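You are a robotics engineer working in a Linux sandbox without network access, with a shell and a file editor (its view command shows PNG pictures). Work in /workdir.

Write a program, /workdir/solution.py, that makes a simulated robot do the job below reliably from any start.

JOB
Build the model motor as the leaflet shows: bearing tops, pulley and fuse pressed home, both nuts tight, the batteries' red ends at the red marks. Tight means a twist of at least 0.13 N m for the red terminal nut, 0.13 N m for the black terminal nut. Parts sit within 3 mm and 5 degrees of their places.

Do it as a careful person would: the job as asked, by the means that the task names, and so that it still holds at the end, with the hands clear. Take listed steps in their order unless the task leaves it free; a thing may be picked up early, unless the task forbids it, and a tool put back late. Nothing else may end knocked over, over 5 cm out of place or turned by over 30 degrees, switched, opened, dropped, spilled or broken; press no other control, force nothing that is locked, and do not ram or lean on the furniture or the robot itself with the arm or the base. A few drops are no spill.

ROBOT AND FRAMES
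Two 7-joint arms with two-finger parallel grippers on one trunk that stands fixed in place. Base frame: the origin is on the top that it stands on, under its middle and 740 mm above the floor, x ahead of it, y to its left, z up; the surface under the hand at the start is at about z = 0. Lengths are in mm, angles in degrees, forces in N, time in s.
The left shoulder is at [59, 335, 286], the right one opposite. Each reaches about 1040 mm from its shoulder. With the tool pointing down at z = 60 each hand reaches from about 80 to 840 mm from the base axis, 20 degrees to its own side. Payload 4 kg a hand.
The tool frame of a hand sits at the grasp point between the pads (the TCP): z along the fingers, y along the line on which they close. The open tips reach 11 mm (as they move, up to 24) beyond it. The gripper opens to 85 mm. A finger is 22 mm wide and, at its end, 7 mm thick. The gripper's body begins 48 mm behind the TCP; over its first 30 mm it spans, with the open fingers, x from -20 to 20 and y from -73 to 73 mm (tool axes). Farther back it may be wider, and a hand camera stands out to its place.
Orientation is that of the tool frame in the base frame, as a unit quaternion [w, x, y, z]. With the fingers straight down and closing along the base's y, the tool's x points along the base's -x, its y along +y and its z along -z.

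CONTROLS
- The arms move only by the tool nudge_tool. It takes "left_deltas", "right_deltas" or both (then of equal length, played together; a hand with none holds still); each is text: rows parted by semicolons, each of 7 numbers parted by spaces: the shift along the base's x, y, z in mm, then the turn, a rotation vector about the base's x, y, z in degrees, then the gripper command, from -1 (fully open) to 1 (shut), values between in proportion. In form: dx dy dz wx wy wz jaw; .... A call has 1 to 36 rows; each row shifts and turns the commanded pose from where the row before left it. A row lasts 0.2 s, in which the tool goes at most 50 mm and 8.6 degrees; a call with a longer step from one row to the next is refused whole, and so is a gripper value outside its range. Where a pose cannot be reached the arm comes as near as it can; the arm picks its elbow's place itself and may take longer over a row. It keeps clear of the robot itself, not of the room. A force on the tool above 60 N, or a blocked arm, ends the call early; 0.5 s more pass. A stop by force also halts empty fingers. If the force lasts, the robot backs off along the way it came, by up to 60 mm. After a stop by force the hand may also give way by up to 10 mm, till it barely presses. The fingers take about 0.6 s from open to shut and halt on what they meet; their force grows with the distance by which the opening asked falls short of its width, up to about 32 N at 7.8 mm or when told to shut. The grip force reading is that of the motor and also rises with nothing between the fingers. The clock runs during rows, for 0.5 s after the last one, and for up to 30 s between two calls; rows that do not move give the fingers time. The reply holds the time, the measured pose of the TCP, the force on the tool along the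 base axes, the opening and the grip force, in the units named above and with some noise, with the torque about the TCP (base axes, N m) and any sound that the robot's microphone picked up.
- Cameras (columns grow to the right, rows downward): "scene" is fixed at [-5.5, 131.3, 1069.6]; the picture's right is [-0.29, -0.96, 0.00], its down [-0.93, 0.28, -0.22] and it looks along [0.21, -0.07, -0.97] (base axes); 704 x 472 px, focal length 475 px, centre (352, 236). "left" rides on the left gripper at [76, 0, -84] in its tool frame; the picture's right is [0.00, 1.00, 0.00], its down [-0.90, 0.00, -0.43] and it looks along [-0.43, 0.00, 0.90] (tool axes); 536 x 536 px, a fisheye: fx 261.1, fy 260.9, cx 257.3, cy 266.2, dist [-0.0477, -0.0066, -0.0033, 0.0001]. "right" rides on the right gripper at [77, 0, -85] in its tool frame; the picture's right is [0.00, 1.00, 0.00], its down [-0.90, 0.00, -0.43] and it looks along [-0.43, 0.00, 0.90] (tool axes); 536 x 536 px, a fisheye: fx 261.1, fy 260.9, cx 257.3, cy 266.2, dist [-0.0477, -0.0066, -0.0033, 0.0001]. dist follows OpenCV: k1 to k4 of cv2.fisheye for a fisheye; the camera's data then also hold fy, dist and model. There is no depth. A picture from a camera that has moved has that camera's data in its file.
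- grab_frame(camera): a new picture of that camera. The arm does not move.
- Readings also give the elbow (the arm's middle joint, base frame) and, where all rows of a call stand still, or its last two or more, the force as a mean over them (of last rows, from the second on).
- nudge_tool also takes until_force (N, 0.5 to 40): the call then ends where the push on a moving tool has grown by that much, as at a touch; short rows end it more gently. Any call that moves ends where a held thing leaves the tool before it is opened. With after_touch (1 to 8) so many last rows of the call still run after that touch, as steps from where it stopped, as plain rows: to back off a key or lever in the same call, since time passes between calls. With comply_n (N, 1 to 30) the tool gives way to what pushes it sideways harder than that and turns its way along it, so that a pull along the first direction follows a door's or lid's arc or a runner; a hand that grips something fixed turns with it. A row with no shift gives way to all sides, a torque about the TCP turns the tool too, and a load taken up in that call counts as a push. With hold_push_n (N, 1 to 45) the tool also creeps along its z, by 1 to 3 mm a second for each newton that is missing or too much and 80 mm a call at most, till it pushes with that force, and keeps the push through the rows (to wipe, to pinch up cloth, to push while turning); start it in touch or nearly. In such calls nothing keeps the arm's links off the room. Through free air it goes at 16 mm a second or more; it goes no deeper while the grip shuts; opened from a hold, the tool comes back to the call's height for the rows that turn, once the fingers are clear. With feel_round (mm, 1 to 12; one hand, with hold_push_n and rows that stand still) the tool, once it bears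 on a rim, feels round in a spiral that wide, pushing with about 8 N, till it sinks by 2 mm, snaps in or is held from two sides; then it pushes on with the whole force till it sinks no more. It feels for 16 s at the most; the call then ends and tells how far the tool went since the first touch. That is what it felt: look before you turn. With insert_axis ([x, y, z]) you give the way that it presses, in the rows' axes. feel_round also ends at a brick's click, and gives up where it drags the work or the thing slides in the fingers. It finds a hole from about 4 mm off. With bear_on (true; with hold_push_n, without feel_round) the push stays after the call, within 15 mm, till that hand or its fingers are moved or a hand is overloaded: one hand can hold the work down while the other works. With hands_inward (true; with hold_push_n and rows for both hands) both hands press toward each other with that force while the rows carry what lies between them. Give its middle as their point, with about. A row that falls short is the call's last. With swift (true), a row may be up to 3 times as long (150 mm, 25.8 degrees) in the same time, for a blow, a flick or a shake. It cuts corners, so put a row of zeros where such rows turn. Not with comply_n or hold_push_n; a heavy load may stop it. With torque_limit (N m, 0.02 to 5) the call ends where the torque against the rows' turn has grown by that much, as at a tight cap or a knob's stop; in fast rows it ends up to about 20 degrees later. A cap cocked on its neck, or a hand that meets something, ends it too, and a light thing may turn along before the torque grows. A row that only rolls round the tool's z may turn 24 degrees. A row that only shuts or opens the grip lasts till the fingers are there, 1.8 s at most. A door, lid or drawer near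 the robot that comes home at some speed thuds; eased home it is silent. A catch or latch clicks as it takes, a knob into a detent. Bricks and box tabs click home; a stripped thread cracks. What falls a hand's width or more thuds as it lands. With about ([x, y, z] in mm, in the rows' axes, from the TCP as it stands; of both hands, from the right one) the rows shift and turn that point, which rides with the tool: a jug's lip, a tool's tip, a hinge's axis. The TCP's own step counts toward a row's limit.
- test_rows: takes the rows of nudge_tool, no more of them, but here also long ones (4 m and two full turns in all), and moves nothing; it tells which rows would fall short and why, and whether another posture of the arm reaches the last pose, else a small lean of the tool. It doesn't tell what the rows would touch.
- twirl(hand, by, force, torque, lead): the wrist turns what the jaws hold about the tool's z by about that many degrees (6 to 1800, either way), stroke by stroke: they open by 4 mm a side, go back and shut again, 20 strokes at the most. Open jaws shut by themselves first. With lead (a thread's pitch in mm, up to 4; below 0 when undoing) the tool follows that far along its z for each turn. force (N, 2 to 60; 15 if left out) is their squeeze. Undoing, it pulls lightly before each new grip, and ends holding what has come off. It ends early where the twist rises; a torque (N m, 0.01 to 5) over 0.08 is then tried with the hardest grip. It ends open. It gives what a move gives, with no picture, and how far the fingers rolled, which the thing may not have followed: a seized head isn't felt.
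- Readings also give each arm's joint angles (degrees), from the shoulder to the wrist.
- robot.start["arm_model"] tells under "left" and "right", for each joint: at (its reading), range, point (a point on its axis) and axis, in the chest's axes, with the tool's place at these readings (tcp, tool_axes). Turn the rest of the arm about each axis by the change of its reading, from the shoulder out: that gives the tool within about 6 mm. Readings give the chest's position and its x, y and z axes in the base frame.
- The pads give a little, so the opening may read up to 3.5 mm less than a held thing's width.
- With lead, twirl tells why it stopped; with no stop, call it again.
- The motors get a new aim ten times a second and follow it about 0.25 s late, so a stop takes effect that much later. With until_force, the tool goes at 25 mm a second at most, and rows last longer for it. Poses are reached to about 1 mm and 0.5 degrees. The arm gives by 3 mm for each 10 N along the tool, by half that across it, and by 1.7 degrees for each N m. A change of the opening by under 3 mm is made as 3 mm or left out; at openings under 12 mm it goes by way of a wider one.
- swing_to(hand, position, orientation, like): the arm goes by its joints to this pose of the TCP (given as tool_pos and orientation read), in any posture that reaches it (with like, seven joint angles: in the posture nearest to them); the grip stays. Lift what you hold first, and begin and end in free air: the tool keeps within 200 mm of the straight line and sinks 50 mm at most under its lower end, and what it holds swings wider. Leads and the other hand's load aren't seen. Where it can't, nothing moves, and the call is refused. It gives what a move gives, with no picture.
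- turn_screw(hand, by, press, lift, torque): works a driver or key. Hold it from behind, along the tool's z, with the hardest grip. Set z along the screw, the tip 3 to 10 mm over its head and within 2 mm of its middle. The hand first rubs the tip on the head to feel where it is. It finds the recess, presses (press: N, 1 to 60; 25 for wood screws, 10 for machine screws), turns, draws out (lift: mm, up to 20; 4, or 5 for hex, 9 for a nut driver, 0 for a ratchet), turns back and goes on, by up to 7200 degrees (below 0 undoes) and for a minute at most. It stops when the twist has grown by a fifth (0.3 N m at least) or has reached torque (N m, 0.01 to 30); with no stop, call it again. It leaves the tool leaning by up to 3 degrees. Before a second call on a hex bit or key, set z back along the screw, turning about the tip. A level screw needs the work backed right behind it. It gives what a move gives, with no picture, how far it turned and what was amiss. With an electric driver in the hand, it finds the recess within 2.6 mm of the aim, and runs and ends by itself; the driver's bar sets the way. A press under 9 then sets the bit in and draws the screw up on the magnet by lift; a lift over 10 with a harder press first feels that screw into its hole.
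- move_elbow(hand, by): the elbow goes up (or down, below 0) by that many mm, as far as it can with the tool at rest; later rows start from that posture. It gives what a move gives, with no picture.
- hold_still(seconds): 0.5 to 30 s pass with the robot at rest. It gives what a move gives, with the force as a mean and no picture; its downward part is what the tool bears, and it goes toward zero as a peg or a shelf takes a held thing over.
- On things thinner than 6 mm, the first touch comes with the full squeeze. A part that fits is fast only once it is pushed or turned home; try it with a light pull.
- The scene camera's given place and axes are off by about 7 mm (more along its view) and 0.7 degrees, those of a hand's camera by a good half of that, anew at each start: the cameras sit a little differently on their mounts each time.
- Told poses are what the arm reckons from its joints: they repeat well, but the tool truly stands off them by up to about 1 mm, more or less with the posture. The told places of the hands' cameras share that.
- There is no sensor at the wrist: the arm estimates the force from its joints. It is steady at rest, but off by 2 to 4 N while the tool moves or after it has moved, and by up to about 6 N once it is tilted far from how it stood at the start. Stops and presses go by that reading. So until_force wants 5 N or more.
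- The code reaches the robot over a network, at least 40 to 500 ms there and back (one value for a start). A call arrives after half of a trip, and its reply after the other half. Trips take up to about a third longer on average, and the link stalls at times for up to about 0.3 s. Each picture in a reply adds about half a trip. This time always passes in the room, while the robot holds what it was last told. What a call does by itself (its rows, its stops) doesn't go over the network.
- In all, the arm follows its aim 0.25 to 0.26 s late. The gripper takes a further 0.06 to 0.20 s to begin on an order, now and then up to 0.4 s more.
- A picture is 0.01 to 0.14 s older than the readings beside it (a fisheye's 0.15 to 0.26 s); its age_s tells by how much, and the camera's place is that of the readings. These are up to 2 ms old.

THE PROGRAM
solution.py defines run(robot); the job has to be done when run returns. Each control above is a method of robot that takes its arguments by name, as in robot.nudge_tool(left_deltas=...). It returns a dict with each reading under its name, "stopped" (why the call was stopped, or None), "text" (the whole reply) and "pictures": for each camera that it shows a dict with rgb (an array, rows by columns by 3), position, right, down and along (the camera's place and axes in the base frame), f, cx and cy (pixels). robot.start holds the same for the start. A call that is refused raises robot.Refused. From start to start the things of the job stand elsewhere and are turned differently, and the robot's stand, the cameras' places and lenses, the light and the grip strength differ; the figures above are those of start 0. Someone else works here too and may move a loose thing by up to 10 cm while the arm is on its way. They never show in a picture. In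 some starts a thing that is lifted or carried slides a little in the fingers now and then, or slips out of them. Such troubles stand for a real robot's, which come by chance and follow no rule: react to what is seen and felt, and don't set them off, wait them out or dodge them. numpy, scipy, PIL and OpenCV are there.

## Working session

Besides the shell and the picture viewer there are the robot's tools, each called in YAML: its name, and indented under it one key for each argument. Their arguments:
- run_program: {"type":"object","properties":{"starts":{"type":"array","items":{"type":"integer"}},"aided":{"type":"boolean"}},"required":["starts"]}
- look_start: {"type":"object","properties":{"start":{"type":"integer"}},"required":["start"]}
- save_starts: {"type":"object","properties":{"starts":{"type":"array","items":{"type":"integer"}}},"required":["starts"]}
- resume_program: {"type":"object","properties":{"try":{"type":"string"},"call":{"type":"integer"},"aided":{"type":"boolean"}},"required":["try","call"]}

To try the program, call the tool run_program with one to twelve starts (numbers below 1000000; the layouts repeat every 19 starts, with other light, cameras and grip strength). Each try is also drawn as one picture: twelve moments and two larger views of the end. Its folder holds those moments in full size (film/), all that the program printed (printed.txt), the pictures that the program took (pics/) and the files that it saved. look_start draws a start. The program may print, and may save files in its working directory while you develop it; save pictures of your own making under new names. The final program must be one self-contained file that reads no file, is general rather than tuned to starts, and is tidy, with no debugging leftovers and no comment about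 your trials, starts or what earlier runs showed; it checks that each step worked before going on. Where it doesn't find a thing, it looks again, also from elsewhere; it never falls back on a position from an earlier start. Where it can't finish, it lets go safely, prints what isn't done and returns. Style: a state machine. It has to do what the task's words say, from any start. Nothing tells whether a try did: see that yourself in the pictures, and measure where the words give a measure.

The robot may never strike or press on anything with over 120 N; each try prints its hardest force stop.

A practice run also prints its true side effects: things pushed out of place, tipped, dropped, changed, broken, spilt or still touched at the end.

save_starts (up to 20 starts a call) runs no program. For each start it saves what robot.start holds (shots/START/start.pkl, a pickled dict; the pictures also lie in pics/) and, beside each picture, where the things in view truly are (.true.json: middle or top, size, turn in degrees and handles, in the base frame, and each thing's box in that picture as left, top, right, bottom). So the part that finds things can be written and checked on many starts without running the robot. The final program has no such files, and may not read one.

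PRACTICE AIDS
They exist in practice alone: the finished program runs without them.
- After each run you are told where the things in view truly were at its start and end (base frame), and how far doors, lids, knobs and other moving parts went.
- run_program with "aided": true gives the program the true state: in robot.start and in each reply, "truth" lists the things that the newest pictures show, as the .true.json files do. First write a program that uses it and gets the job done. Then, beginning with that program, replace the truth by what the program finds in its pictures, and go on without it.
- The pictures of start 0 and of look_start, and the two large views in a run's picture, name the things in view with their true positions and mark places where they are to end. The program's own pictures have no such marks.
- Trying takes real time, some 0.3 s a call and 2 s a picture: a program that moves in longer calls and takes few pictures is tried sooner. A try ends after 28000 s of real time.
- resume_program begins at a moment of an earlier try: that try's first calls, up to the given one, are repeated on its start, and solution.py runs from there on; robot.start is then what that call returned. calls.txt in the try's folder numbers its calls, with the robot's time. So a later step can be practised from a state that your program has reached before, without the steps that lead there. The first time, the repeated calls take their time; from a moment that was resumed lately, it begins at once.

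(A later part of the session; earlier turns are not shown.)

```bash
cd /workdir && sed -n 1,300p src/k_job.py
```

```text
# ---------------------------------------------------------------------------
# The job: a state machine whose states are methods that return the next state
# ---------------------------------------------------------------------------

SURVEYS = [
    [(340, 130), (130, 150), (320, 360), (340, -130), (130, -150), (320, -360), (330, -590), (150, -530)],
    [(430, 270), (230, 260), (160, 480), (400, 0), (430, -270), (220, -270), (230, -470), (430, -500)],
    [(520, 350), (330, 520), (60, 200), (150, 0), (60, -200), (520, -350), (250, -740), (500, -680)],
]
ATTEMPTS, LANDED, THIN = 10, 1.7, 8.0


class Job:
    def __init__(self, robot):
        self.sounds = []
        self.arms = [Arm(robot, name, self.sounds) for name in ("left", "right")]
        self.room = Room(self.arms)
        self.bench = Bench(self.room)
        self.fast, self.failures, self.hints = set(), Counter(), []
        self.step = self.part = self.plan = self.held = self.last_seen = self.spot = None
        self.sights, self.regrasps = [], Counter()

    def run(self, state):
        while state is not None:
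            trace('state', self, state)
            try:
                state = state()
            except Trouble as trouble:
                name = self.step.name if self.step else "looking"
                print(f"{name}: {trouble}")
                trace('TROUBLE', trouble)
                self.failures[name] += 1
                state = self.recover if self.failures[name] < ATTEMPTS else self.finish

    def is_done(self, step):
        return step.name in self.bench.built and (step.finish is None or step.name in self.fast)

    # Finding the kit

    def survey(self):
        """Map the table, find the base, and calibrate both hand cameras on it."""
        bench = self.bench
        bench.views = []
        for places in SURVEYS:
            bench.sweep(places)
            if bench.views:
                self.room.measure(bench.views)
                if bench.find_base(bench.views):
                    break
        else:
            raise Trouble("the base is not to be seen")
        for arm in sorted(self.arms, key=self.room.is_parked):
            bench.calibrate(arm)
        bench.sweep([p for p in SURVEYS[0] if all(np.hypot(*(v.eye[:2] - p)) > 110 for v in bench.views)])
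        self.room.measure(bench.views)
        bench.seek()
        bench.map_ground()
        return self.take_stock

    def take_stock(self):
        """Make sure of every loose part, looking near the hints and then all over for missing ones."""
        bench = self.bench
        if self.step is not None:
            bench.beds = BEDS if self.failures[self.step.name] > 2 else BEDS[:2]
        places = [hint[:2] + by for hint in self.hints for by in ((0, 0), (-50, 50), (40, -60))]
        places += [place for survey in SURVEYS[1:] + SURVEYS[:1] for place in survey]
        for _ in range(50):
            trace('stock', [(p.kind.name, round(p.score, 2), np.round(p.middle)) for p in bench.loose if p.score < SURE], [k.name for k in bench.missing()])
            doubtful = [part for part in bench.loose if part.score < SURE]
            if doubtful:
                bench.examine(doubtful[0])
            elif bench.missing() and places:
                bench.sweep(places[:3], 220)
                places = places[3:]
            else:
                break
            bench.seek()
        bench.views = []
        return self.choose

    # Taking a part

    def choose(self):
        """Take the next step of the leaflet, and the loose part that suits it best."""
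        if "pop" in self.sounds:
            self.fast -= {step.name for step in STEPS if step.finish != "tighten"}
        self.sounds.clear()
        self.step = next((step for step in STEPS if not self.is_done(step)), None)
        if self.step is None:
            return self.inspect
        if self.step.name in self.bench.built:
            return getattr(self, self.step.finish)
        if self.bench.is_pinned(self.step):
            return self.finish
        parts = [part for part in self.bench.loose if part.kind is self.step.kind]
        if not parts:
            self.failures[self.step.name] += 1
            self.bench.decoys = [decoy for decoy in self.bench.decoys if decoy.misses >= 2]
            raise Trouble("the part has not been found")
        plans = [(plan_carry(part.kind, pick_station(self.bench, part), seat_station(self.bench, self.step, part),
                             self.arms), part) for part in parts]
        self.plan, self.part = min(plans, key=lambda p: (p[0].cost if p[0] else 99) + 3 * p[1].misses
                                   - 200 * self.bench.on_base(p[1].middle))
        return self.sight

    def sight(self):
        """Look at the part with the hand that is to take it, from another side than that hand will hover on.

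        If no hand is chosen yet, look from three sides."""
        bench, part, plan, view = self.bench, self.part, self.plan, None
        if plan is not None:
            tool = backed(plan.pick.frame @ plan.grasp, HOVER)
            ray, yaw = unit(part.middle - (tool @ plan.arm.mount)[:3, 3]), heading(tool[:3, 1]) - 90
            rotations = [downward(yaw + a, lean) for a in (0, 30, -30) for lean in (12, 0, 20, 30, -10)]
            view = bench.look_at(part.middle, 165, [plan.arm], [r for r in rotations if slope(r @ SIGHT, ray) > 15])
        self.sights = [view]
        if view is None:
            view = bench.look_at(part.middle, 165, rotations=[downward(yaw, 12) for yaw in range(0, 360, 30)])
            self.sights = bench.look_twice(part.middle, earlier=filter(None, [view]))
        self.refind()
        return self.prepare

    def refind(self):
        bench, part = self.bench, self.part
        floor, others = bench.floor_at(part.middle), bench.blockers(part)
        found = identify(part.kind, self.sights, part.middle, floor, others, part.frame, part.trust)
        trace('refind', found and (round(found.score, 2), np.round(found.middle, 1), np.round(gap(part.kind.nearest(found.frame, part.frame), part.frame), 1), round(part.kind.foot(found.frame), 1)))
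        if found is None or found.score < 0.4:
            bench.loose.remove(part)
            bench.decoys.append(part)
            self.hints = [part.middle]
            raise Trouble("the part is not where it was")
        part.frame = part.kind.nearest(steady(part.kind, self.sights, found.frame, others), part.frame)
        trace('part', part)

    def prepare(self):
        """Plan the carry: straight to the seat, or first to a spot where the part can be taken better."""
        bench, part, step = self.bench, self.part, self.step
        source = pick_station(bench, part, bench.clutter(self.sights[0], part.middle))
        toll = 0.8 + self.regrasps[step.name]
        if toll > ATTEMPTS:
            raise Trouble("no grasp is good enough")
        self.plan, direct = plan_route(bench, part, source, seat_station(bench, step, part), toll)
        if self.plan is None:
            part.bumps = NOTHING
            raise Trouble("there is no way to take the part")
        self.spot = None if direct else self.plan.place
        trace('plan', self.plan.arm.name, round(self.plan.cost, 2), round(self.plan.width, 1), round(self.plan.pick.opening), [round(slope(-(s.frame @ self.plan.grasp)[:3, 2])) for s in (self.plan.pick, self.plan.place)], np.round(self.plan.grasp[:3, 3], 1), '' if direct else 'STAGE')
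        return self.approach

    def approach(self):
        """Hover over the part and measure it from there; plan again if it lies otherwise."""
        part, plan, arm = self.part, self.plan, self.plan.arm
        self.room.rise(arm)
        arm.open_to(FULL_OPENING if plan.pick.opening > 60 else 60)
        self.room.travel(arm, backed(plan.pick.frame @ plan.grasp, HOVER), plan.pick.joints)
        self.sights.append(arm.look())
        self.refind()
        distance, angle = gap(part.kind.nearest(part.frame, plan.pick.frame), plan.pick.frame)
        if max(distance / 3.5, angle / 8) < len(self.sights) / 2:
            return self.pick
        if len(self.sights) > 5:
            raise Trouble("the pictures do not agree on how the part lies")
        return self.prepare

    def pick(self):
        """Close the fingers on the part and lift it; one that is caught in its seat is first drawn out."""
        part, plan, arm = self.part, self.plan, self.plan.arm
        frame = part.kind.nearest(part.frame, plan.pick.frame)
        tool = frame @ plan.grasp
        arm.open_to(plan.pick.opening)
        arm.slide(backed(tool, 30))
        if arm.probe(tool, 3.0) or np.ptp(part.cloud[:, 2]) < THIN and arm.probe(shifted(tool, -9 * EZ), 0.8):
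            trace('touched', np.round(apply(inverse(tool), arm.tool[:3, 3]), 1), overlap(arm.tool, plan.width, part.cloud), arm.lowest(arm.tool))
            if min(overlap(arm.tool, plan.width, part.cloud), part.cloud[:, 2].max() - arm.lowest(arm.tool)) < 3.2:
                part.bumps = np.vstack([part.bumps, apply(arm.tool, finger_ends(plan.pick.opening))])
                arm.slide(backed(arm.tool, HOVER), 8)
                raise Trouble("a finger met something on its way down")
            arm.nudge([np.r_[EZ, 0, 0, 0]])
        arm.open_to(0)
        trace('closed', arm.width, plan.width, np.round(apply(inverse(tool), arm.tool[:3, 3]), 1))
        if not plan.width - 4 < arm.width < plan.width + 2:
            self.miss()
        self.held = self.measure_grasp(frame)
        self.bench.loose.remove(part)
        self.hints = [part.middle]
        arm.load = apply(self.held, corners(part.kind.shape.low, part.kind.shape.high))
        trace('inhand', self)
        if np.linalg.norm(part.middle - Part(part.kind, self.bench.goal(self.step)).middle) < self.step.depth + 2:
            arm.slide(shifted(arm.tool, -self.bench.way(self.step) * (self.step.depth + 4)), 3)
        arm.slide(shifted(arm.tool, 25 * EZ), 6)
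        return self.carry if self.spot is None else self.set_down

    def measure_grasp(self, frame):
        """How a part that lay at a frame sits in the hand, from a picture taken before it is lifted."""
        arm, kind = self.plan.arm, self.part.kind
        held, view = inverse(arm.tool) @ frame, arm.look()
        held[1, 3] = inverse(self.plan.grasp)[1, 3]
        found = max((fit(kind.shape, arm.tool @ held, [view], (1.2, 0.3, 0.1, 0.3, 0.3, 0.3), widths,
                         basis=arm.tool[:3, :3]) for widths in ((5, 3.5, 2.5, 1.5), (2.5, 2, 1.5))),
                    key=lambda f: f.support)
        trace('grasp', round(found.support, 2), np.round(apply(inverse(arm.tool) @ found.frame, kind.shape.middle) - apply(held, kind.shape.middle), 2))
        if found.support < 0.3 and not self.part.misses:
            self.miss()
        return inverse(arm.tool) @ found.frame if found.support > 0.45 else held

    def miss(self):
        """Let go after a grasp that failed; what is missed twice with empty fingers is no part."""
        part, arm = self.part, self.plan.arm
        part.misses += 1 if arm.width < 3 else 0.1
        if arm.width > self.plan.width + 2:
            part.bumps = np.vstack([part.bumps] + [apply(arm.tool, finger_ends(arm.width, back)) for back in (0, 3)])
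        arm.open_to(self.plan.pick.opening)
        arm.slide(backed(arm.tool, HOVER), 8)
        if part.misses >= 2:
            self.bench.loose.remove(part)
            self.bench.decoys.append(part)
        raise Trouble("the fingers did not close on the part")

    # Carrying it

    def holds(self):
        return self.held is not None and self.plan.arm.width > 2.5

    def check_hold(self, view, way=-EZ, most=13):
        """Make sure that the part is still held, and note how far it has slid that way in the fingers."""
        arm, kind = self.plan.arm, self.part.kind
        self.hints = [self.hints[0], (self.hints[0] + arm.tool[:3, 3]) / 2, arm.tool[:3, 3]]
        if not self.holds():
            raise Trouble("the part has slipped out of the fingers")
        before = arm.tool @ self.held
        cloud = apply(before, kind.shape.cloud)
        slides = [0] + [s for s in np.r_[3:most + 1:2] if overlap(arm.tool, self.plan.width, cloud + s * way) > 0]
        fits = [fit(kind.shape, shifted(before, slide * way), [view], (0.3, 0.3, 1 if slide else 0.3, 0.3, 0.3, 0.3),
                    (2.5, 2, 1.5), self.bench.blockers()) for slide in slides]
        merits = [f.support * (0.3 + np.mean(colouring(f) + [0.5])) for f in fits]
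        best = fits[np.argmax(merits * (1 - 0.05 * np.sqrt(slides)))]
        slide = (apply(best.frame, kind.shape.middle) - apply(before, kind.shape.middle)) @ way
        trace('hold', ' '.join(f'{f.support:.2f}' for f in fits), round(slide, 1))
        if best.support > 0.42 and slide > 1.8:
            self.held = inverse(arm.tool) @ shifted(before, slide * way)
            arm.load = apply(self.held, corners(kind.shape.low, kind.shape.high))
        trace('inhand', self)

    def seated(self):
        """The tool's pose with the held part in its seat."""
        goal, kind = self.bench.goal(self.step), self.step.kind
        if kind.round_axis is not None:
            goal = kind.spun(goal, (self.plan.arm.tool @ self.held)[:3, 1])
        return goal @ inverse(self.held)

    def observe(self):
        """Measure the held part and the base in one picture; tells whether the base is still there."""
        arm = self.plan.arm
        view = arm.look()
        self.check_hold(view)
        return self.bench.track_base([view], [(self.step.kind.shape, arm.tool @ self.held, 1.0)])

    def stand_at(self, station):
        """Where the hand, holding the part as it does, best stands at a station; None if nowhere."""
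        arm, grasp = self.plan.arm, inverse(self.held)
        bearing = Bearing(grasp[:3, :3], self.plan.width, grasp[None, :3, 3], np.zeros(1))
        found = station.stands(bearing, [arm], np.inf).get(arm)
        return found and found[1][0]

    def carry(self):
        """Take the part over its seat and line it up."""
        arm, step, plan = self.plan.arm, self.step, self.plan
        hover = shifted(plan.place.frame @ plan.grasp, -self.bench.way(step) * (step.depth + 7))
        self.room.travel(arm, self.room.raised(arm, hover), plan.place.joints)
        if not self.observe():
            self.bench.regain_base()
            raise Trouble("the base has been moved")
        arm.slide(shifted(self.seated(), -self.bench.way(step) * (step.depth + 8)), 12)
        return self.insert

    def set_down(self):
        """Stand the held part on a free spot, to take it again from there."""
        bench, part, arm = self.bench, self.part, self.plan.arm
        stations = (table_station(bench, part, lying(part.kind, rest, spot), floor) for floor in (-1, -20)
                    for rest in part.kind.stands + [part.frame[:3, :3]] for spot in bench.free_spots(part, 6))
        stand, self.spot = self.spot or next(filter(None, map(self.stand_at, stations)), None), None
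        if stand is None:
            raise Trouble("there is no free spot to set the part down")
        self.regrasps[self.step.name] += 1
        self.room.travel(arm, self.room.raised(arm, stand.frame @ inverse(self.held)), stand.joints)
        self.check_hold(arm.look())
        tool = stand.frame @ inverse(self.held)
        arm.slide(shifted(tool, 22 * EZ))
        arm.probe(shifted(tool, -4 * EZ))
        part.frame = arm.tool @ self.held
        trace('set', part.kind.foot(part.frame))
        bench.loose.append(Part(part.kind, shifted(part.frame, -part.kind.foot(part.frame) * EZ), trust=1.15))
        self.let_go(stand.opening)
        return self.choose

    def let_go(self, opening):
        arm = self.plan.arm
```

```bash
cd /workdir && sed -n 300,560p src/k_job.py
```

```text
        arm = self.plan.arm
        arm.open_to(opening)
        arm.load, self.held, self.hints = NOTHING, None, []
        with suppress(Trouble):
            arm.slide(backed(arm.tool, 25), 6)

    # Putting it in place

    def insert(self):
        """Slide the part in, feeling for the opening if it lands on the rim."""
        arm, step, way = self.plan.arm, self.step, self.bench.way(self.step)
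        if not self.observe():
            raise Trouble("the base is not to be seen")
        arm.slide(shifted(self.seated(), -way * (step.depth + 3)), 2)
        trace('lined', np.round(arm.tool[:3, 3] - self.seated()[:3, 3] + way * (step.depth + 3), 2))
        self.sounds.clear()
        methods = {PULLEY: self.thread_on, RED_NUT: self.start_nut, BLACK_NUT: self.start_nut, FUSE: self.plug_in}
        if not methods.get(step.kind, self.lower_in)(arm, way):
            arm.slide(shifted(arm.tool, -way * (step.depth + 8)), 3)
            raise Trouble("the part would not go in")
        if "snap" in self.sounds:
            self.fast.add(step.name)
        self.last_seen = arm.tool @ self.held
        self.bench.built[step.name] = step.seat
        self.let_go(max(self.plan.place.opening, arm.width))
        return self.verify

    def shortfall(self, expected):
        """How far the held part is from its seat; if that is not as expected, it may have slid."""
        arm, way = self.plan.arm, self.bench.way(self.step)
        excess = (self.seated() - arm.tool)[:3, 3] @ way - expected
        if not -3 < excess < LANDED or not self.holds():
            self.check_hold(arm.look(), -EZ * np.sign(excess), abs(excess) + 1)
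        trace('short', round((self.seated() - arm.tool)[:3, 3] @ way, 1), 'of', self.step.depth, np.round((arm.tool - self.seated())[:2, 3], 2))
        return (self.seated() - arm.tool)[:3, 3] @ way

    def lower_in(self, arm, way):
        step = self.step
        arm.probe(shifted(self.seated(), way * (-step.drop or 3)), 1.5)
        short = self.shortfall(step.drop)
        for spiral, enough in ((2.5, step.drop + LANDED), (4, max(step.depth - 3.5, step.drop + LANDED))):
            if short > enough and "snap" not in self.sounds:
                arm.push(way, FEEL, 3, feel_round=spiral)
                short = self.shortfall(step.drop)
        if "snap" in self.sounds:
            return True
        if not -4 < short < max(min(step.depth - 3, 7), step.drop + LANDED):
            return False
        if step.finish == "press":
            arm.probe(shifted(arm.tool, 24 * way), force=PRESS)
        return True

    def thread_on(self, arm, way):
        """Slide the pulley over the shaft's end, feeling for it with pushes too light to move the base."""
        step, across = self.step, np.array([np.cross(way, EZ), EZ])
        for offset in ((0, 0), (0, 0), (0, -1.3), (0, 1.3), (1.3, 0), (-1.3, 0), (0, -2.6), (0, 2.6)):
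            line = shifted(self.seated(), offset @ across)
            arm.slide(shifted(line, -way * (step.depth + 3)), 2)
            arm.probe(shifted(line, -way * step.drop))
            trace('short', round((line - arm.tool)[:3, 3] @ way, 1), 'of', step.depth, offset, np.round(across @ (arm.tool - line)[:3, 3], 2))
            if (line - arm.tool)[:3, 3] @ way < 5.5:
                return True
            arm.slide(shifted(line, -way * (step.depth + 3)), 2)
            self.check_hold(arm.look())
        return False

    def plug_in(self, arm, way):
        """Feel for the slot with light touches, and push the fuse home where it sinks below the rim."""
        step, across, rim = self.step, self.bench.base.frame[:3, :2], self.step.depth - 0.6
        for offset in ((0, 0), (0, 1.5), (0, -1.5), (0, 0), (1.7, 0), (-1.7, 0), (0, 3), (0, -3), (0, 0)):
            line = shifted(self.seated(), across @ offset)
            arm.slide(shifted(arm.tool, way * ((line - arm.tool)[:3, 3] @ way - rim - 4)), 2)
            arm.slide(shifted(line, -way * (rim + 4)), 2)
            arm.probe(line)
            arm.push(way, FEEL, 4)
            short = (line - arm.tool)[:3, 3] @ way
            trace('felt', offset, round(short, 1), np.round((arm.tool[:3, 3] - self.seated()[:3, 3]) @ across, 1))
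            rim = max(rim, short)
            if short < rim - 1:
                break
        if self.holds():
            arm.push(way, PRESS + 2, 10)
            arm.push(way, TOUCH, 5)
        trace('pushed', offset, np.round((arm.tool[:3, 3] - self.seated()[:3, 3]) @ self.bench.base.frame[:3, :3], 2), self.sounds)
        return "snap" in self.sounds

    def start_nut(self, arm, way):
        """Stand the nut on its stud and give it its first turn; one that finds no thread is upside down."""
        arm.probe(shifted(self.seated(), way))
        short = self.shortfall(self.step.depth)
        if short < 1:
            middle = pose(self.part.kind.shape.middle)
            flip = middle @ pose(rotation=ON_HEAD) @ inverse(middle)
            self.held, self.part.frame = self.held @ flip, self.part.frame @ flip
        if not 1 <= short < self.step.depth + 6:
            return False
        arm.twirl(360)
        return True

    def verify(self):
        """See from two sides, and in doubt from two more, that the step's part is in its seat."""
        bench, step = self.bench, self.step
        part, views = bench.placed(step), []
        top = np.array([*part.middle[:2], part.cloud[:, 2].max()])
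        for _ in range(2):
            views = bench.look_twice(top, 160, views, bench.blockers(step)[1:] if top[2] < 50 else None)
            if not bench.track_base(views):
                bench.regain_base()
            seated, found = bench.check(step, views, self.last_seen, self.is_done(step))
            if seated:
                return self.choose
        self.unbuild()
        if is_borne_out(found):
            bench.loose.append(Part(step.kind, found.frame, SURE))
        raise Trouble("the part is not in its seat")

    def unbuild(self):
        """Count the step's part as missing, and likely to lie near its seat."""
        self.hints = [self.bench.placed(self.step).middle]
        del self.bench.built[self.step.name]
        self.fast.discard(self.step.name)

    # Making it fast

    def bring_hand(self, stances, width):
        """Bring the handiest hand over the best of some tool poses, given in the base's frame."""
        bench, options = self.bench, []
        tools = [bench.base.frame @ stance for stance in stances]
        obstacles = bench.obstacles(tools[0][:3, 3], 230, self.step)
        clear = [min(hand_clearance(shifted(tool, z * EZ), width, obstacles) for z in (0, 15)) for tool in tools]
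        for arm in self.arms:
            options += [(cost + self.room.is_parked(arm) / 2 - min(room, 6) / 3, arm, stance, joints)
                        for stance, room, joints, cost in zip(stances, clear, *self.room.postures(arm, tools))
                        if room > 0.5 and np.isfinite(cost)]
        if not options:
            raise Trouble("no hand can get at the part")
        _, arm, stance, joints = min(options, key=lambda option: option[0])
        self.room.rise(arm)
        arm.open_to(max(width, 60))
        self.room.travel(arm, self.room.raised(arm, bench.base.frame @ stance), joints)
        if not bench.track_base([arm.look()]):
            bench.regain_base()
            raise Trouble("the base has been moved")
        arm.open_to(width)
        self.last_seen = bench.goal(self.step)
        return arm, bench.base.frame @ stance

    def press(self):
        """Press the part home with the tips of the shut fingers."""
        step = self.step
        place = [*self.bench.built[step.name][:2, 3], step.seat[2, 3] + step.kind.shape.high[2] + fingertip(0)]
        arm, tool = self.bring_hand([pose(place, downward(yaw)) for yaw in range(0, 360, 30)], 0)
        arm.slide(shifted(tool, 10 * EZ), 12)
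        pressed = arm.probe(shifted(tool, -30 * EZ), force=PRESS)
        trace('pressed', pressed, arm.tool[2, 3] - tool[2, 3])
        arm.slide(shifted(tool, 25 * EZ), 8)
        if not pressed:
            self.unbuild()
            raise Trouble("the fingertips met nothing")
        self.fast.add(step.name)
        return self.verify

    def pinch(self):
        """Squeeze the pulley home against the end of the commutator, so that the posts bear no load."""
        bench, step, way = self.bench, self.step, self.bench.way(self.step)
        short = np.clip((bench.goal(step) - bench.placed(step).frame)[:3, 3] @ way, 0, step.depth)
        opening = min(HUB_SPAN + short + 13, FULL_OPENING)
        x, y, _ = apply(bench.built["armature"], (46.2 + (HUB_SPAN + short) / 2, 0, 0))
        stances = [pose((x, y + side * (PAD_HALF_WIDTH + 5.3), AXIS_Z - 7 + fingertip(HUB_SPAN)), downward(yaw))
                   for side in BOTH for yaw in (90, 270)]
        arm, tool = self.bring_hand(stances, opening)
        outward = unit(np.cross(way, EZ))
        outward *= np.sign(outward @ (tool[:3, 3] - self.last_seen[:3, 3]))
        for aside in (0, 0.8, 1.6):
            arm.slide(shifted(tool, 28 * EZ + aside * outward), 12)
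            arm.probe(shifted(tool, aside * outward), 2.0)
            trace('pinch', aside, short, arm.tool[2, 3] - tool[2, 3], (arm.tool[:3, 3] - tool[:3, 3]) @ outward)
            if arm.tool[2, 3] < tool[2, 3] + 3:
                arm.slide(shifted(arm.tool, way * short / 2), 2)
                arm.open_to(HUB_SPAN - 9)
                break
        span = arm.width
        trace('span', span)
        arm.open_to(max(HUB_SPAN + 13, span))
        arm.slide(shifted(arm.tool, 35 * EZ), 8)
        if "snap" not in self.sounds and abs(span - HUB_SPAN) > 0.8:
            self.failures[step.name] += 1
        else:
            self.fast.add(step.name)
        if self.failures[step.name] >= ATTEMPTS:
            raise Trouble("the pulley would not go home")
        return self.verify

    def tighten(self):
        """Run the nut down till it resists, and again to prove that it turns no further."""
        step = self.step
        place = [*step.seat[:2, 3], step.seat[2, 3] + 4.5 + fingertip(18)]
        arm, tool = self.bring_hand([pose(place, downward(yaw)) for yaw in range(0, 360, 30)], 28)
        arm.slide(shifted(tool, 22 * EZ), 12)
        arm.probe(tool, 2.0)
        for _ in range(6 if arm.tool[2, 3] < tool[2, 3] + 4 else 0):
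            rolled, resisted = arm.twirl(1800)
            if resisted and rolled < 20:
                self.fast.add(step.name)
                break
        arm.slide(shifted(arm.tool, 30 * EZ), 8)
        if step.name not in self.fast:
            self.failures[step.name] += 2
        if self.failures[step.name] >= ATTEMPTS:
            raise Trouble("the nut would not come tight")
        return self.verify

    # Troubles and the end

    def recover(self):
        """Lift the hands clear; go on with a part that is still held, else take stock again."""
        if self.held is not None and not self.holds():
            self.plan.arm.load, self.held = NOTHING, None
            self.regrasps.clear()
        for arm in self.arms:
            self.room.rise(arm)
        if not all(arm.calibrated for arm in self.arms):
            return self.survey
        if self.held is None:
            return self.take_stock
        return self.set_down

    def inspect(self):
        """Look the whole motor over; any step that is found amiss is taken up again."""
        bench, views = self.bench, []
        for _ in range(4):
            views += filter(None, [bench.look_at(bench.base.middle, 200, rotations=ALL_ROUND, unlike=views)])
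        if not views or not bench.track_base(views):
            bench.regain_base()
            raise Trouble("the base has been moved")
        for step in STEPS:
            self.step, self.last_seen = step, bench.placed(step).frame
            if not bench.check(step, views, self.last_seen, True)[0]:
                self.verify()
        return self.finish

    def finish(self):
        """Let go of anything still held, take the hands away, and say what is not done."""
        with suppress(Trouble):
            if self.holds():
                self.set_down()
        for arm in self.arms:
            with suppress(Trouble):
                if len(arm.load):
                    arm.probe(shifted(arm.tool, -EZ * (arm.lowest(arm.tool) + 3)), 8)
                    self.let_go(min(self.plan.width + 10, FULL_OPENING))
            with suppress(Trouble):
                self.room.park(arm)
        undone = [step.name for step in STEPS if not self.is_done(step)]
        print("Not done: " + ", ".join(undone) if undone else "The motor is built.")


def run(robot):
    job = Job(robot)
    job.run(job.survey)
```

```bash
cd /workdir && cat src/d_view.py; cat tmp/n156.py; cat tmp/zoom.py
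```

```text
# ---------------------------------------------------------------------------
# Pictures, and fitting a shape's pose to the edges in them
# ---------------------------------------------------------------------------

SHINY = {"metal", "steel", "core", "brass", "hole"}

# Each material: boxes of hue (degrees), saturation and brightness (1 is the picture's median).
ANY = (-99, 399)
COPPER = (10, 35), (0.42, 2), (0.15, 9)
STEEL = [(ANY, (-1, 0.08), ANY), (ANY, (-1, 0.45), (-1, 0.6))]
COLOURS = {
    "red": [((-20, 14), (0.3, 2), (0.12, 9))],
    "sleeve": [((0, 22), (0.3, 2), (0.15, 9))],
    "copper": [COPPER],
    "orange": [((17, 43), (0.3, 2), (0.55, 9))],
    "brown": [((8, 50), (0.14, 0.6), (-1, 1.05))],
    "yellow": [((38, 72), (0.24, 2), (0.6, 9))],
    "brass": [((38, 72), (0.26, 2), (0.2, 9))],
    "green": [((135, 178), (0.3, 2), (0.1, 9))],
    "blue": [((211, 240), (0.4, 2), (0.1, 9))],
    "cream": [((15, 80), (0.04, 0.33), (0.7, 9)), (ANY, (-1, 0.12), (1.2, 9))],
    "white": [((-10, 90), (-1, 0.25), (0.4, 9)), (ANY, (-1, 0.07), (1.1, 9)), (ANY, (-1, 0.13), (1.4, 9))],
    "dark": [(ANY, (-1, 0.38), (-1, 0.45)), (ANY, (-1, 0.06), (-1, 0.85))],
    "table": [((190, 225), (0.06, 0.4), (0.3, 9))],
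    "steel": STEEL,
    "core": STEEL + [COPPER],
}


def sample(image, pixels):
    """Bilinear look-up of an image at an array of pixel positions."""
    flat = pixels.reshape(-1, 2).astype(np.float32)
    padded = np.resize(flat, (len(flat) // 256 + 1, 256, 2))
    values = cv2.remap(image, padded, None, cv2.INTER_LINEAR, borderMode=cv2.BORDER_REPLICATE)
    values = values.reshape(-1, *image.shape[2:])[:len(flat)]
    return values.reshape(*pixels.shape[:-1], *image.shape[2:])


def camera_pose(picture):
    directions = np.column_stack([picture["right"], picture["down"], picture["along"]])
    return pose(picture["position"], Rotation.from_matrix(directions).as_matrix())


class Lens:
    """How a camera really sits, as against what the robot tells."""

    def __init__(self):
        self.correction = np.eye(4)


class View:
    """One picture, with the camera's pose and the things that may block its sight."""

    def __init__(self, picture, lens, blockers=()):
        self.rgb = np.array(picture["rgb"], np.uint8)
        self.told, self.lens, self.blockers = camera_pose(picture), lens, blockers
        self.focal = np.array([picture["f"], picture.get("fy", picture["f"])], float)
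        self.centre = np.array([picture["cx"], picture["cy"]], float)
        self.fisheye = picture.get("model") == "fisheye"
        self.maps = {}
        self.bend = np.append(np.array(picture.get("dist", np.zeros(4)), float)[::-1], 1.0)

    @property
    @lru_cache(6)
    def image(self):
        return self.rgb.astype(np.float32)

    @property
    def camera(self):
        return self.told @ self.lens.correction

    @property
    def eye(self):
        return self.camera[:3, 3]

    @cached_property
    def tones(self):
        """Hue, saturation and relative brightness of each pixel; burnt-out pixels count as bright and grey."""
        height, width = self.rgb.shape[:2]
        grey = self.image[int(0.82 * height):int(0.93 * height), int(0.41 * width):int(0.56 * width)].mean((0, 1))
        balanced = (self.image + 3) * (grey[1] / grey) ** (0.6 * self.fisheye)
        hue, saturation, value = cv2.split(cv2.cvtColor(balanced, cv2.COLOR_RGB2HSV))
        usual = np.median(value[self.clear > 0.5])
        burnt = np.clip((self.image.min(2) - 225) / 20, 0, 1)
        brightness = np.maximum(value / usual, 1.4 * burnt)
        return np.array([(hue + 60) % 360 - 60, saturation * (1 - burnt), brightness], np.float16)

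    @cached_property
    def clear(self):
        """1 for the pixels that show the room, 0 for those that show the hand or nothing."""
        height, width = self.rgb.shape[:2]
        pixels = np.dstack(np.meshgrid(np.arange(2, width, 4), np.arange(2, height, 4))).astype(float)
        seen = self.sees(self.eye + 400 * self.rays(pixels.reshape(-1, 2))).reshape(pixels.shape[:2])
        return cv2.resize(cv2.erode(seen.astype(np.float32), np.ones((3, 3))), (width, height))

    def likeness(self, colour):
        """How much each pixel looks like a material, from 0 to 1; unseen pixels are undecided."""
        if colour not in self.maps:
            tones = self.tones.astype(np.float32)
            like = np.max([np.prod([np.clip(np.minimum(tone - low, high - tone) / softness + 0.5, 0, 1)
                                    for tone, (low, high), softness in zip(tones, box, (8, 0.08, 0.25))], 0)
                           for box in COLOURS[colour]], 0)
            self.maps[colour] = np.uint8(255 * (like * self.clear + 0.3 * (1 - self.clear)))
        return self.maps[colour] / np.float32(255)

    @property
    def roughness(self):
        """How sharply the picture changes at each pixel: small on the bare table and tray floors."""
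        level = np.log(cv2.GaussianBlur(self.image, None, 1.0) + 15)
        return np.hypot(*(cv2.Sobel(level, -1, d, 1 - d) / 8 for d in (0, 1))).max(2)

    def project(self, points):
        local = apply(inverse(self.camera), points)
        if not self.fisheye:
            return self.centre + self.focal * local[..., :2] / np.maximum(local[..., 2:], 1e-6)
        radius = np.maximum(np.hypot(local[..., :1], local[..., 1:2]), 1e-9)
        angle = np.minimum(np.arctan2(radius, local[..., 2:]), 1.5)
        return self.centre + self.focal * local[..., :2] * angle * np.polyval(self.bend, angle ** 2) / radius

    def rays(self, pixels):
        flat = (np.asarray(pixels, float) - self.centre) / self.focal
        if not self.fisheye:
            return unit(np.concatenate([flat, np.ones_like(flat[..., :1])], -1)) @ self.camera[:3, :3].T
        bent = np.maximum(np.linalg.norm(flat, axis=-1, keepdims=True), 1e-9)
        angle = bent
        for _ in range(6):
            angle = np.minimum(bent / np.polyval(self.bend, angle ** 2), 1.5)
        return np.concatenate([flat * np.sin(angle) / bent, np.cos(angle)], -1) @ self.camera[:3, :3].T

    def at_height(self, pixels, z):
        rays = self.rays(pixels)
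        return self.eye + rays * ((z - self.eye[2]) / np.minimum(rays[..., 2:], -1e-3))

    def in_picture(self, pixels, border=8):
        size = np.array(self.rgb.shape[1::-1])
        inside = ((pixels > border) & (pixels < size - 1 - border)).all(-1)
        if self.fisheye:
            inside &= np.linalg.norm(pixels - self.centre, axis=-1) < 0.49 * size[0] - border
        return inside

    def sees(self, points, others=()):
        """Which points are in the picture and not behind a blocker or one of the others."""
        seen = self.in_picture(self.project(points))
        for shape, frame, margin in [*self.blockers, *others]:
            back = inverse(frame)
            eye, local = apply(back, self.eye), apply(back, points)
            aside = np.linalg.norm(np.cross(unit(local - eye), shape.middle - eye), axis=1)
            doubtful = seen & (aside < shape.radius + 2 * margin)
            if doubtful.any():
                seen[doubtful] = ~shape.hides(eye, local[doubtful], margin)
        return seen


def find_edges(image, pixels, normals, expected, reach):
    """Look along each normal for the nearest strong change in the expected direction of colour.

    Gives its offset in pixels and its strength."""
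    steps = np.arange(-reach - 1.5, reach + 1.6, 0.5)
    along = np.column_stack([-normals[:, 1], normals[:, 0]])
    line = pixels[:, None] + steps[:, None] * normals[:, None]
    profile = sum(sample(image, line + k * along[:, None]) for k in (-1, 0, 1)) / 3
    profile = (profile * expected[:, None]).sum(2)
    rise = np.maximum(profile[:, 4:] + profile[:, 3:-1] - profile[:, 1:-3] - profile[:, :-4], 0) / 3
    before, here, after = rise[:, :-2], rise[:, 1:-1], rise[:, 2:]
    offsets = steps[3:-3]
    merit = np.where((here >= before) & (here > after), np.sqrt(here), 0) / (1 + (offsets / reach) ** 2)
    rows, best = np.arange(len(pixels)), merit.argmax(1)
    before, here, after = before[rows, best], here[rows, best], after[rows, best]
    fine = 0.25 * (before - after) / np.minimum(before - 2 * here + after, -1e-6)
    return offsets[best] + np.clip(fine, -0.5, 0.5), np.where(merit[rows, best] > 0, here, 0)


def shade(normals, frame):
    """Rough brightness of faces that are lit from above."""
    return 0.58 + 0.42 * np.maximum(normals @ frame[2, :3], -0.3)


class Contour:
    """The edges and faces of a shape that one view should show at about a given pose."""

    def __init__(self, shape, frame, view, others=()):
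        eye = apply(inverse(frame), view.eye)
        point, tangent, across = shape.outline(eye)
        keep = view.sees(apply(frame, point + 0.6 * across), others)
        self.view, self.point, self.tangent, self.across = view, point[keep], tangent[keep], across[keep]
        self.sides = [shape.cast(eye, self.point + s * self.across) for s in (-0.3, 0.3)]
        skin, normal, _ = shape.skin
        facing = (unit(eye - skin) * normal).sum(1) > 0.2
        facing[facing] = ~shape.hides(eye, (skin + 0.1 * normal)[facing])
        facing[facing] = view.sees(apply(frame, skin[facing]), others)
        self.skin, self.skin_normal, self.skin_colour = (v[facing] for v in shape.skin)

    def place(self, frame):
        """Points in space, their pixels, the normals in the picture, and the pixels that each
        point moves along its normal for a shift along x, y and z."""
        points = apply(frame, self.point)
        pixels = self.view.project(points)
        rates = (self.view.project(points[:, None] + 0.1 * np.eye(3)) - pixels[:, None]) / 0.1
        along, across = (np.einsum("nk,nkp->np", v @ frame[:3, :3].T, rates) for v in (self.tangent, self.across))
        normals = unit(np.column_stack([-along[:, 1], along[:, 0]]))
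        normals *= np.where((normals * across).sum(1) < 0, -1.0, 1.0)[:, None]
        return points, pixels, normals, np.einsum("nkp,np->nk", rates, normals)

    def contrast(self, frame, pixels, normals, reach):
        """The change of colour to be expected across each edge.

        Matt faces take the colour that the picture shows for their material, shaded by their
        slope; holes are darker; background and shiny faces are read from beside the edge."""
        image = self.view.image
        seen = sample(image, self.view.project(apply(frame, self.skin))) / shade(self.skin_normal, frame)[:, None]
        materials = {name: np.median(seen[self.skin_colour == name], axis=0)
                     for name in set(self.skin_colour) - SHINY}
        tones = []
        for sign, (colour, normal) in zip((-1, 1), self.sides):
            tone = sample(image, pixels + sign * (1 + reach) * normals)
            for name, material in materials.items():
                tone[colour == name] = material * shade(normal[colour == name], frame)[:, None]
            tones.append(tone)
        for (colour, _), tone, other in zip(self.sides, tones, tones[::-1]):
            tone[colour == "hole"] = 0.45 * other[colour == "hole"]
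        return tones[1] - tones[0]

    def measure(self, frame, pivot, reach):
        """For each edge sample: how it moves with the pose, with a spread of bright into dark and
        with a swelling of the shape; then its offset, its weight, and how plain it should be."""
        points, pixels, normals, rates = self.place(frame)
        contrast = self.contrast(frame, pixels, normals, reach)
        offsets, strength = find_edges(self.view.image, pixels, normals, unit(contrast), reach)
        expected = np.clip(np.linalg.norm(contrast, axis=1) / 30 - 0.3, 0, 1)
        jacobian = np.column_stack([rates, np.cross(points - pivot, rates),
                                    np.tanh(2 * unit(contrast).sum(1)), self.sides[1][0] == ""])
        weights = expected * np.clip(strength / 15 - 0.15, 0, 1)
        return jacobian, offsets, weights, np.maximum(expected, 0.4 * jacobian[:, 7])


Fit = namedtuple("Fit", "frame support contours")


def fit(shape, frame, views, spread, reaches, others=(), prior=None, basis=np.eye(3)):
    """Move a shape onto the edges that the views show.

    spread holds three shifts and three turns, along and about the axes of basis, by which the
    pose may well differ from the prior; reaches are the search widths in pixels, round by round.
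    support tells what share of the expected edges was found."""
    prior = frame if prior is None else prior
    contours = [c for c in (Contour(shape, frame, v, others) for v in views) if len(c.point) > 5]
    if not contours:
        return Fit(frame, 0.0, contours)
    both = np.kron(np.eye(2), basis)
    stiffness = np.diag(np.full(8, 15.0))
    stiffness[:6, :6] = both @ np.diag(np.r_[spread[:3], np.radians(spread[3:])] ** -2.0) @ both.T
    for reach in reaches:
        pivot = apply(frame, shape.middle)
        jacobian, offsets, weights, expected = map(
            np.concatenate, zip(*(c.measure(frame, pivot, reach) for c in contours)))
        home = np.r_[apply(prior, shape.middle) - pivot, np.radians(rotvec(prior[:3, :3] @ frame[:3, :3].T)), 0, 0]
        step, misses = np.zeros(8), offsets
        for softness in (1.0, 0.6, 0.4, 0.3, 0.25, 0.25):
            weighted = jacobian.T * weights / (1 + (misses / (softness * reach)) ** 2)
            step = np.linalg.solve(weighted @ jacobian + stiffness, weighted @ offsets + stiffness @ home)
            misses = offsets - jacobian @ step
        frame = pose(pivot) @ twist(step[:6]) @ pose(-pivot) @ frame
    support = (np.minimum(2 * weights, expected) * np.exp(-misses ** 2)).sum() / (expected.sum() + 3)
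    return Fit(frame, float(support), contours)


def colouring(found, upward=-1.0):
    """How much each visible point of a fitted shape has its own colour, on faces turned at least so far upward."""
    likeness = []
    for contour in found.contours:
        lit = contour.skin_normal @ found.frame[2, :3] > upward
        pixels = contour.view.project(apply(found.frame, contour.skin))
        for name in set(contour.skin_colour[lit]) & set(COLOURS):
            likeness += list(sample(contour.view.likeness(name), pixels[lit & (contour.skin_colour == name)]))
    return likeness


def is_borne_out(found):
    """Whether a fit has enough of its edges, and its lit faces, if they show, have their own colours."""
    likeness = colouring(found, 0.5)
    trace('colour', len(likeness), likeness and round(float(np.mean(likeness)), 2), round(found.support, 2))
    return found.support > 0.4 and (len(likeness) < 50 or np.mean(likeness) > 0.25)
from off import *
import dev
for run,call in (('055_start156',661),('055_start156',687),('055_start173',688)):
    job,name=dev.load(run,call); b=job.bench; room=job.room
    part=[p for p in b.loose if p.kind is BLACK_NUT][0]; point=part.middle; print(run,name,np.round(point))
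    ob=b.obstacles(point,400)
    for rots,nm,d in ((LOOKING,'LOOKING',170),(LOOKING,'LOOKING',220),(ALL_ROUND,'ALL',170)):
      for arm in job.arms:
        vp=room.viewpoints(arm,point,d,rots)
        print(' ',nm,d,arm.name,len(vp),[(round(c,1),round(hand_clearance(t,85,ob))) for c,t,q in vp][:12])
from off import *
import dev,json
def load_view(run,call,job):
    f=f'/workdir/runs/{run}/v/{int(call):04d}.png'; p=json.load(open(f.replace('.png','.json')))
    R=RC.setdefault(run,{x[3]:x for x in recs(run) if len(x)>3}); cam=R[int(call)][1]['camera']; arm=[x for x in job.arms if x.name==cam][0]
    return dev.view_from(f,arm.lens,camera_pose(p)@inverse(arm.mount),round(R[int(call)-1][2][cam+'_gripper_width']))
RC={}
def job_at(run,call):
    cks=sorted(int(os.path.basename(f)[:4]) for f in glob.glob(f'/workdir/runs/{run}/ck/*.pkl'))
    return dev.load(run,min([c for c in cks if c>=call] or cks[-1:]))[0]
if __name__=='__main__':
    run=sys.argv[1]; c=np.array(eval(sys.argv[2]),float); w=float(sys.argv[3]); ims=[]
    for a in sys.argv[4:]:
        call=int(a.rstrip('m')); job=job_at(run,call); v=load_view(run,call,job)
        ims.append(label(crop(v,[b[:2] for b in job.bench.blockers()] if a[-1]=='m' else [],apply(job.bench.base.frame,c),w,450),a))
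    save('tmp/a.png',sheet(ims,min(3,len(ims))))
```

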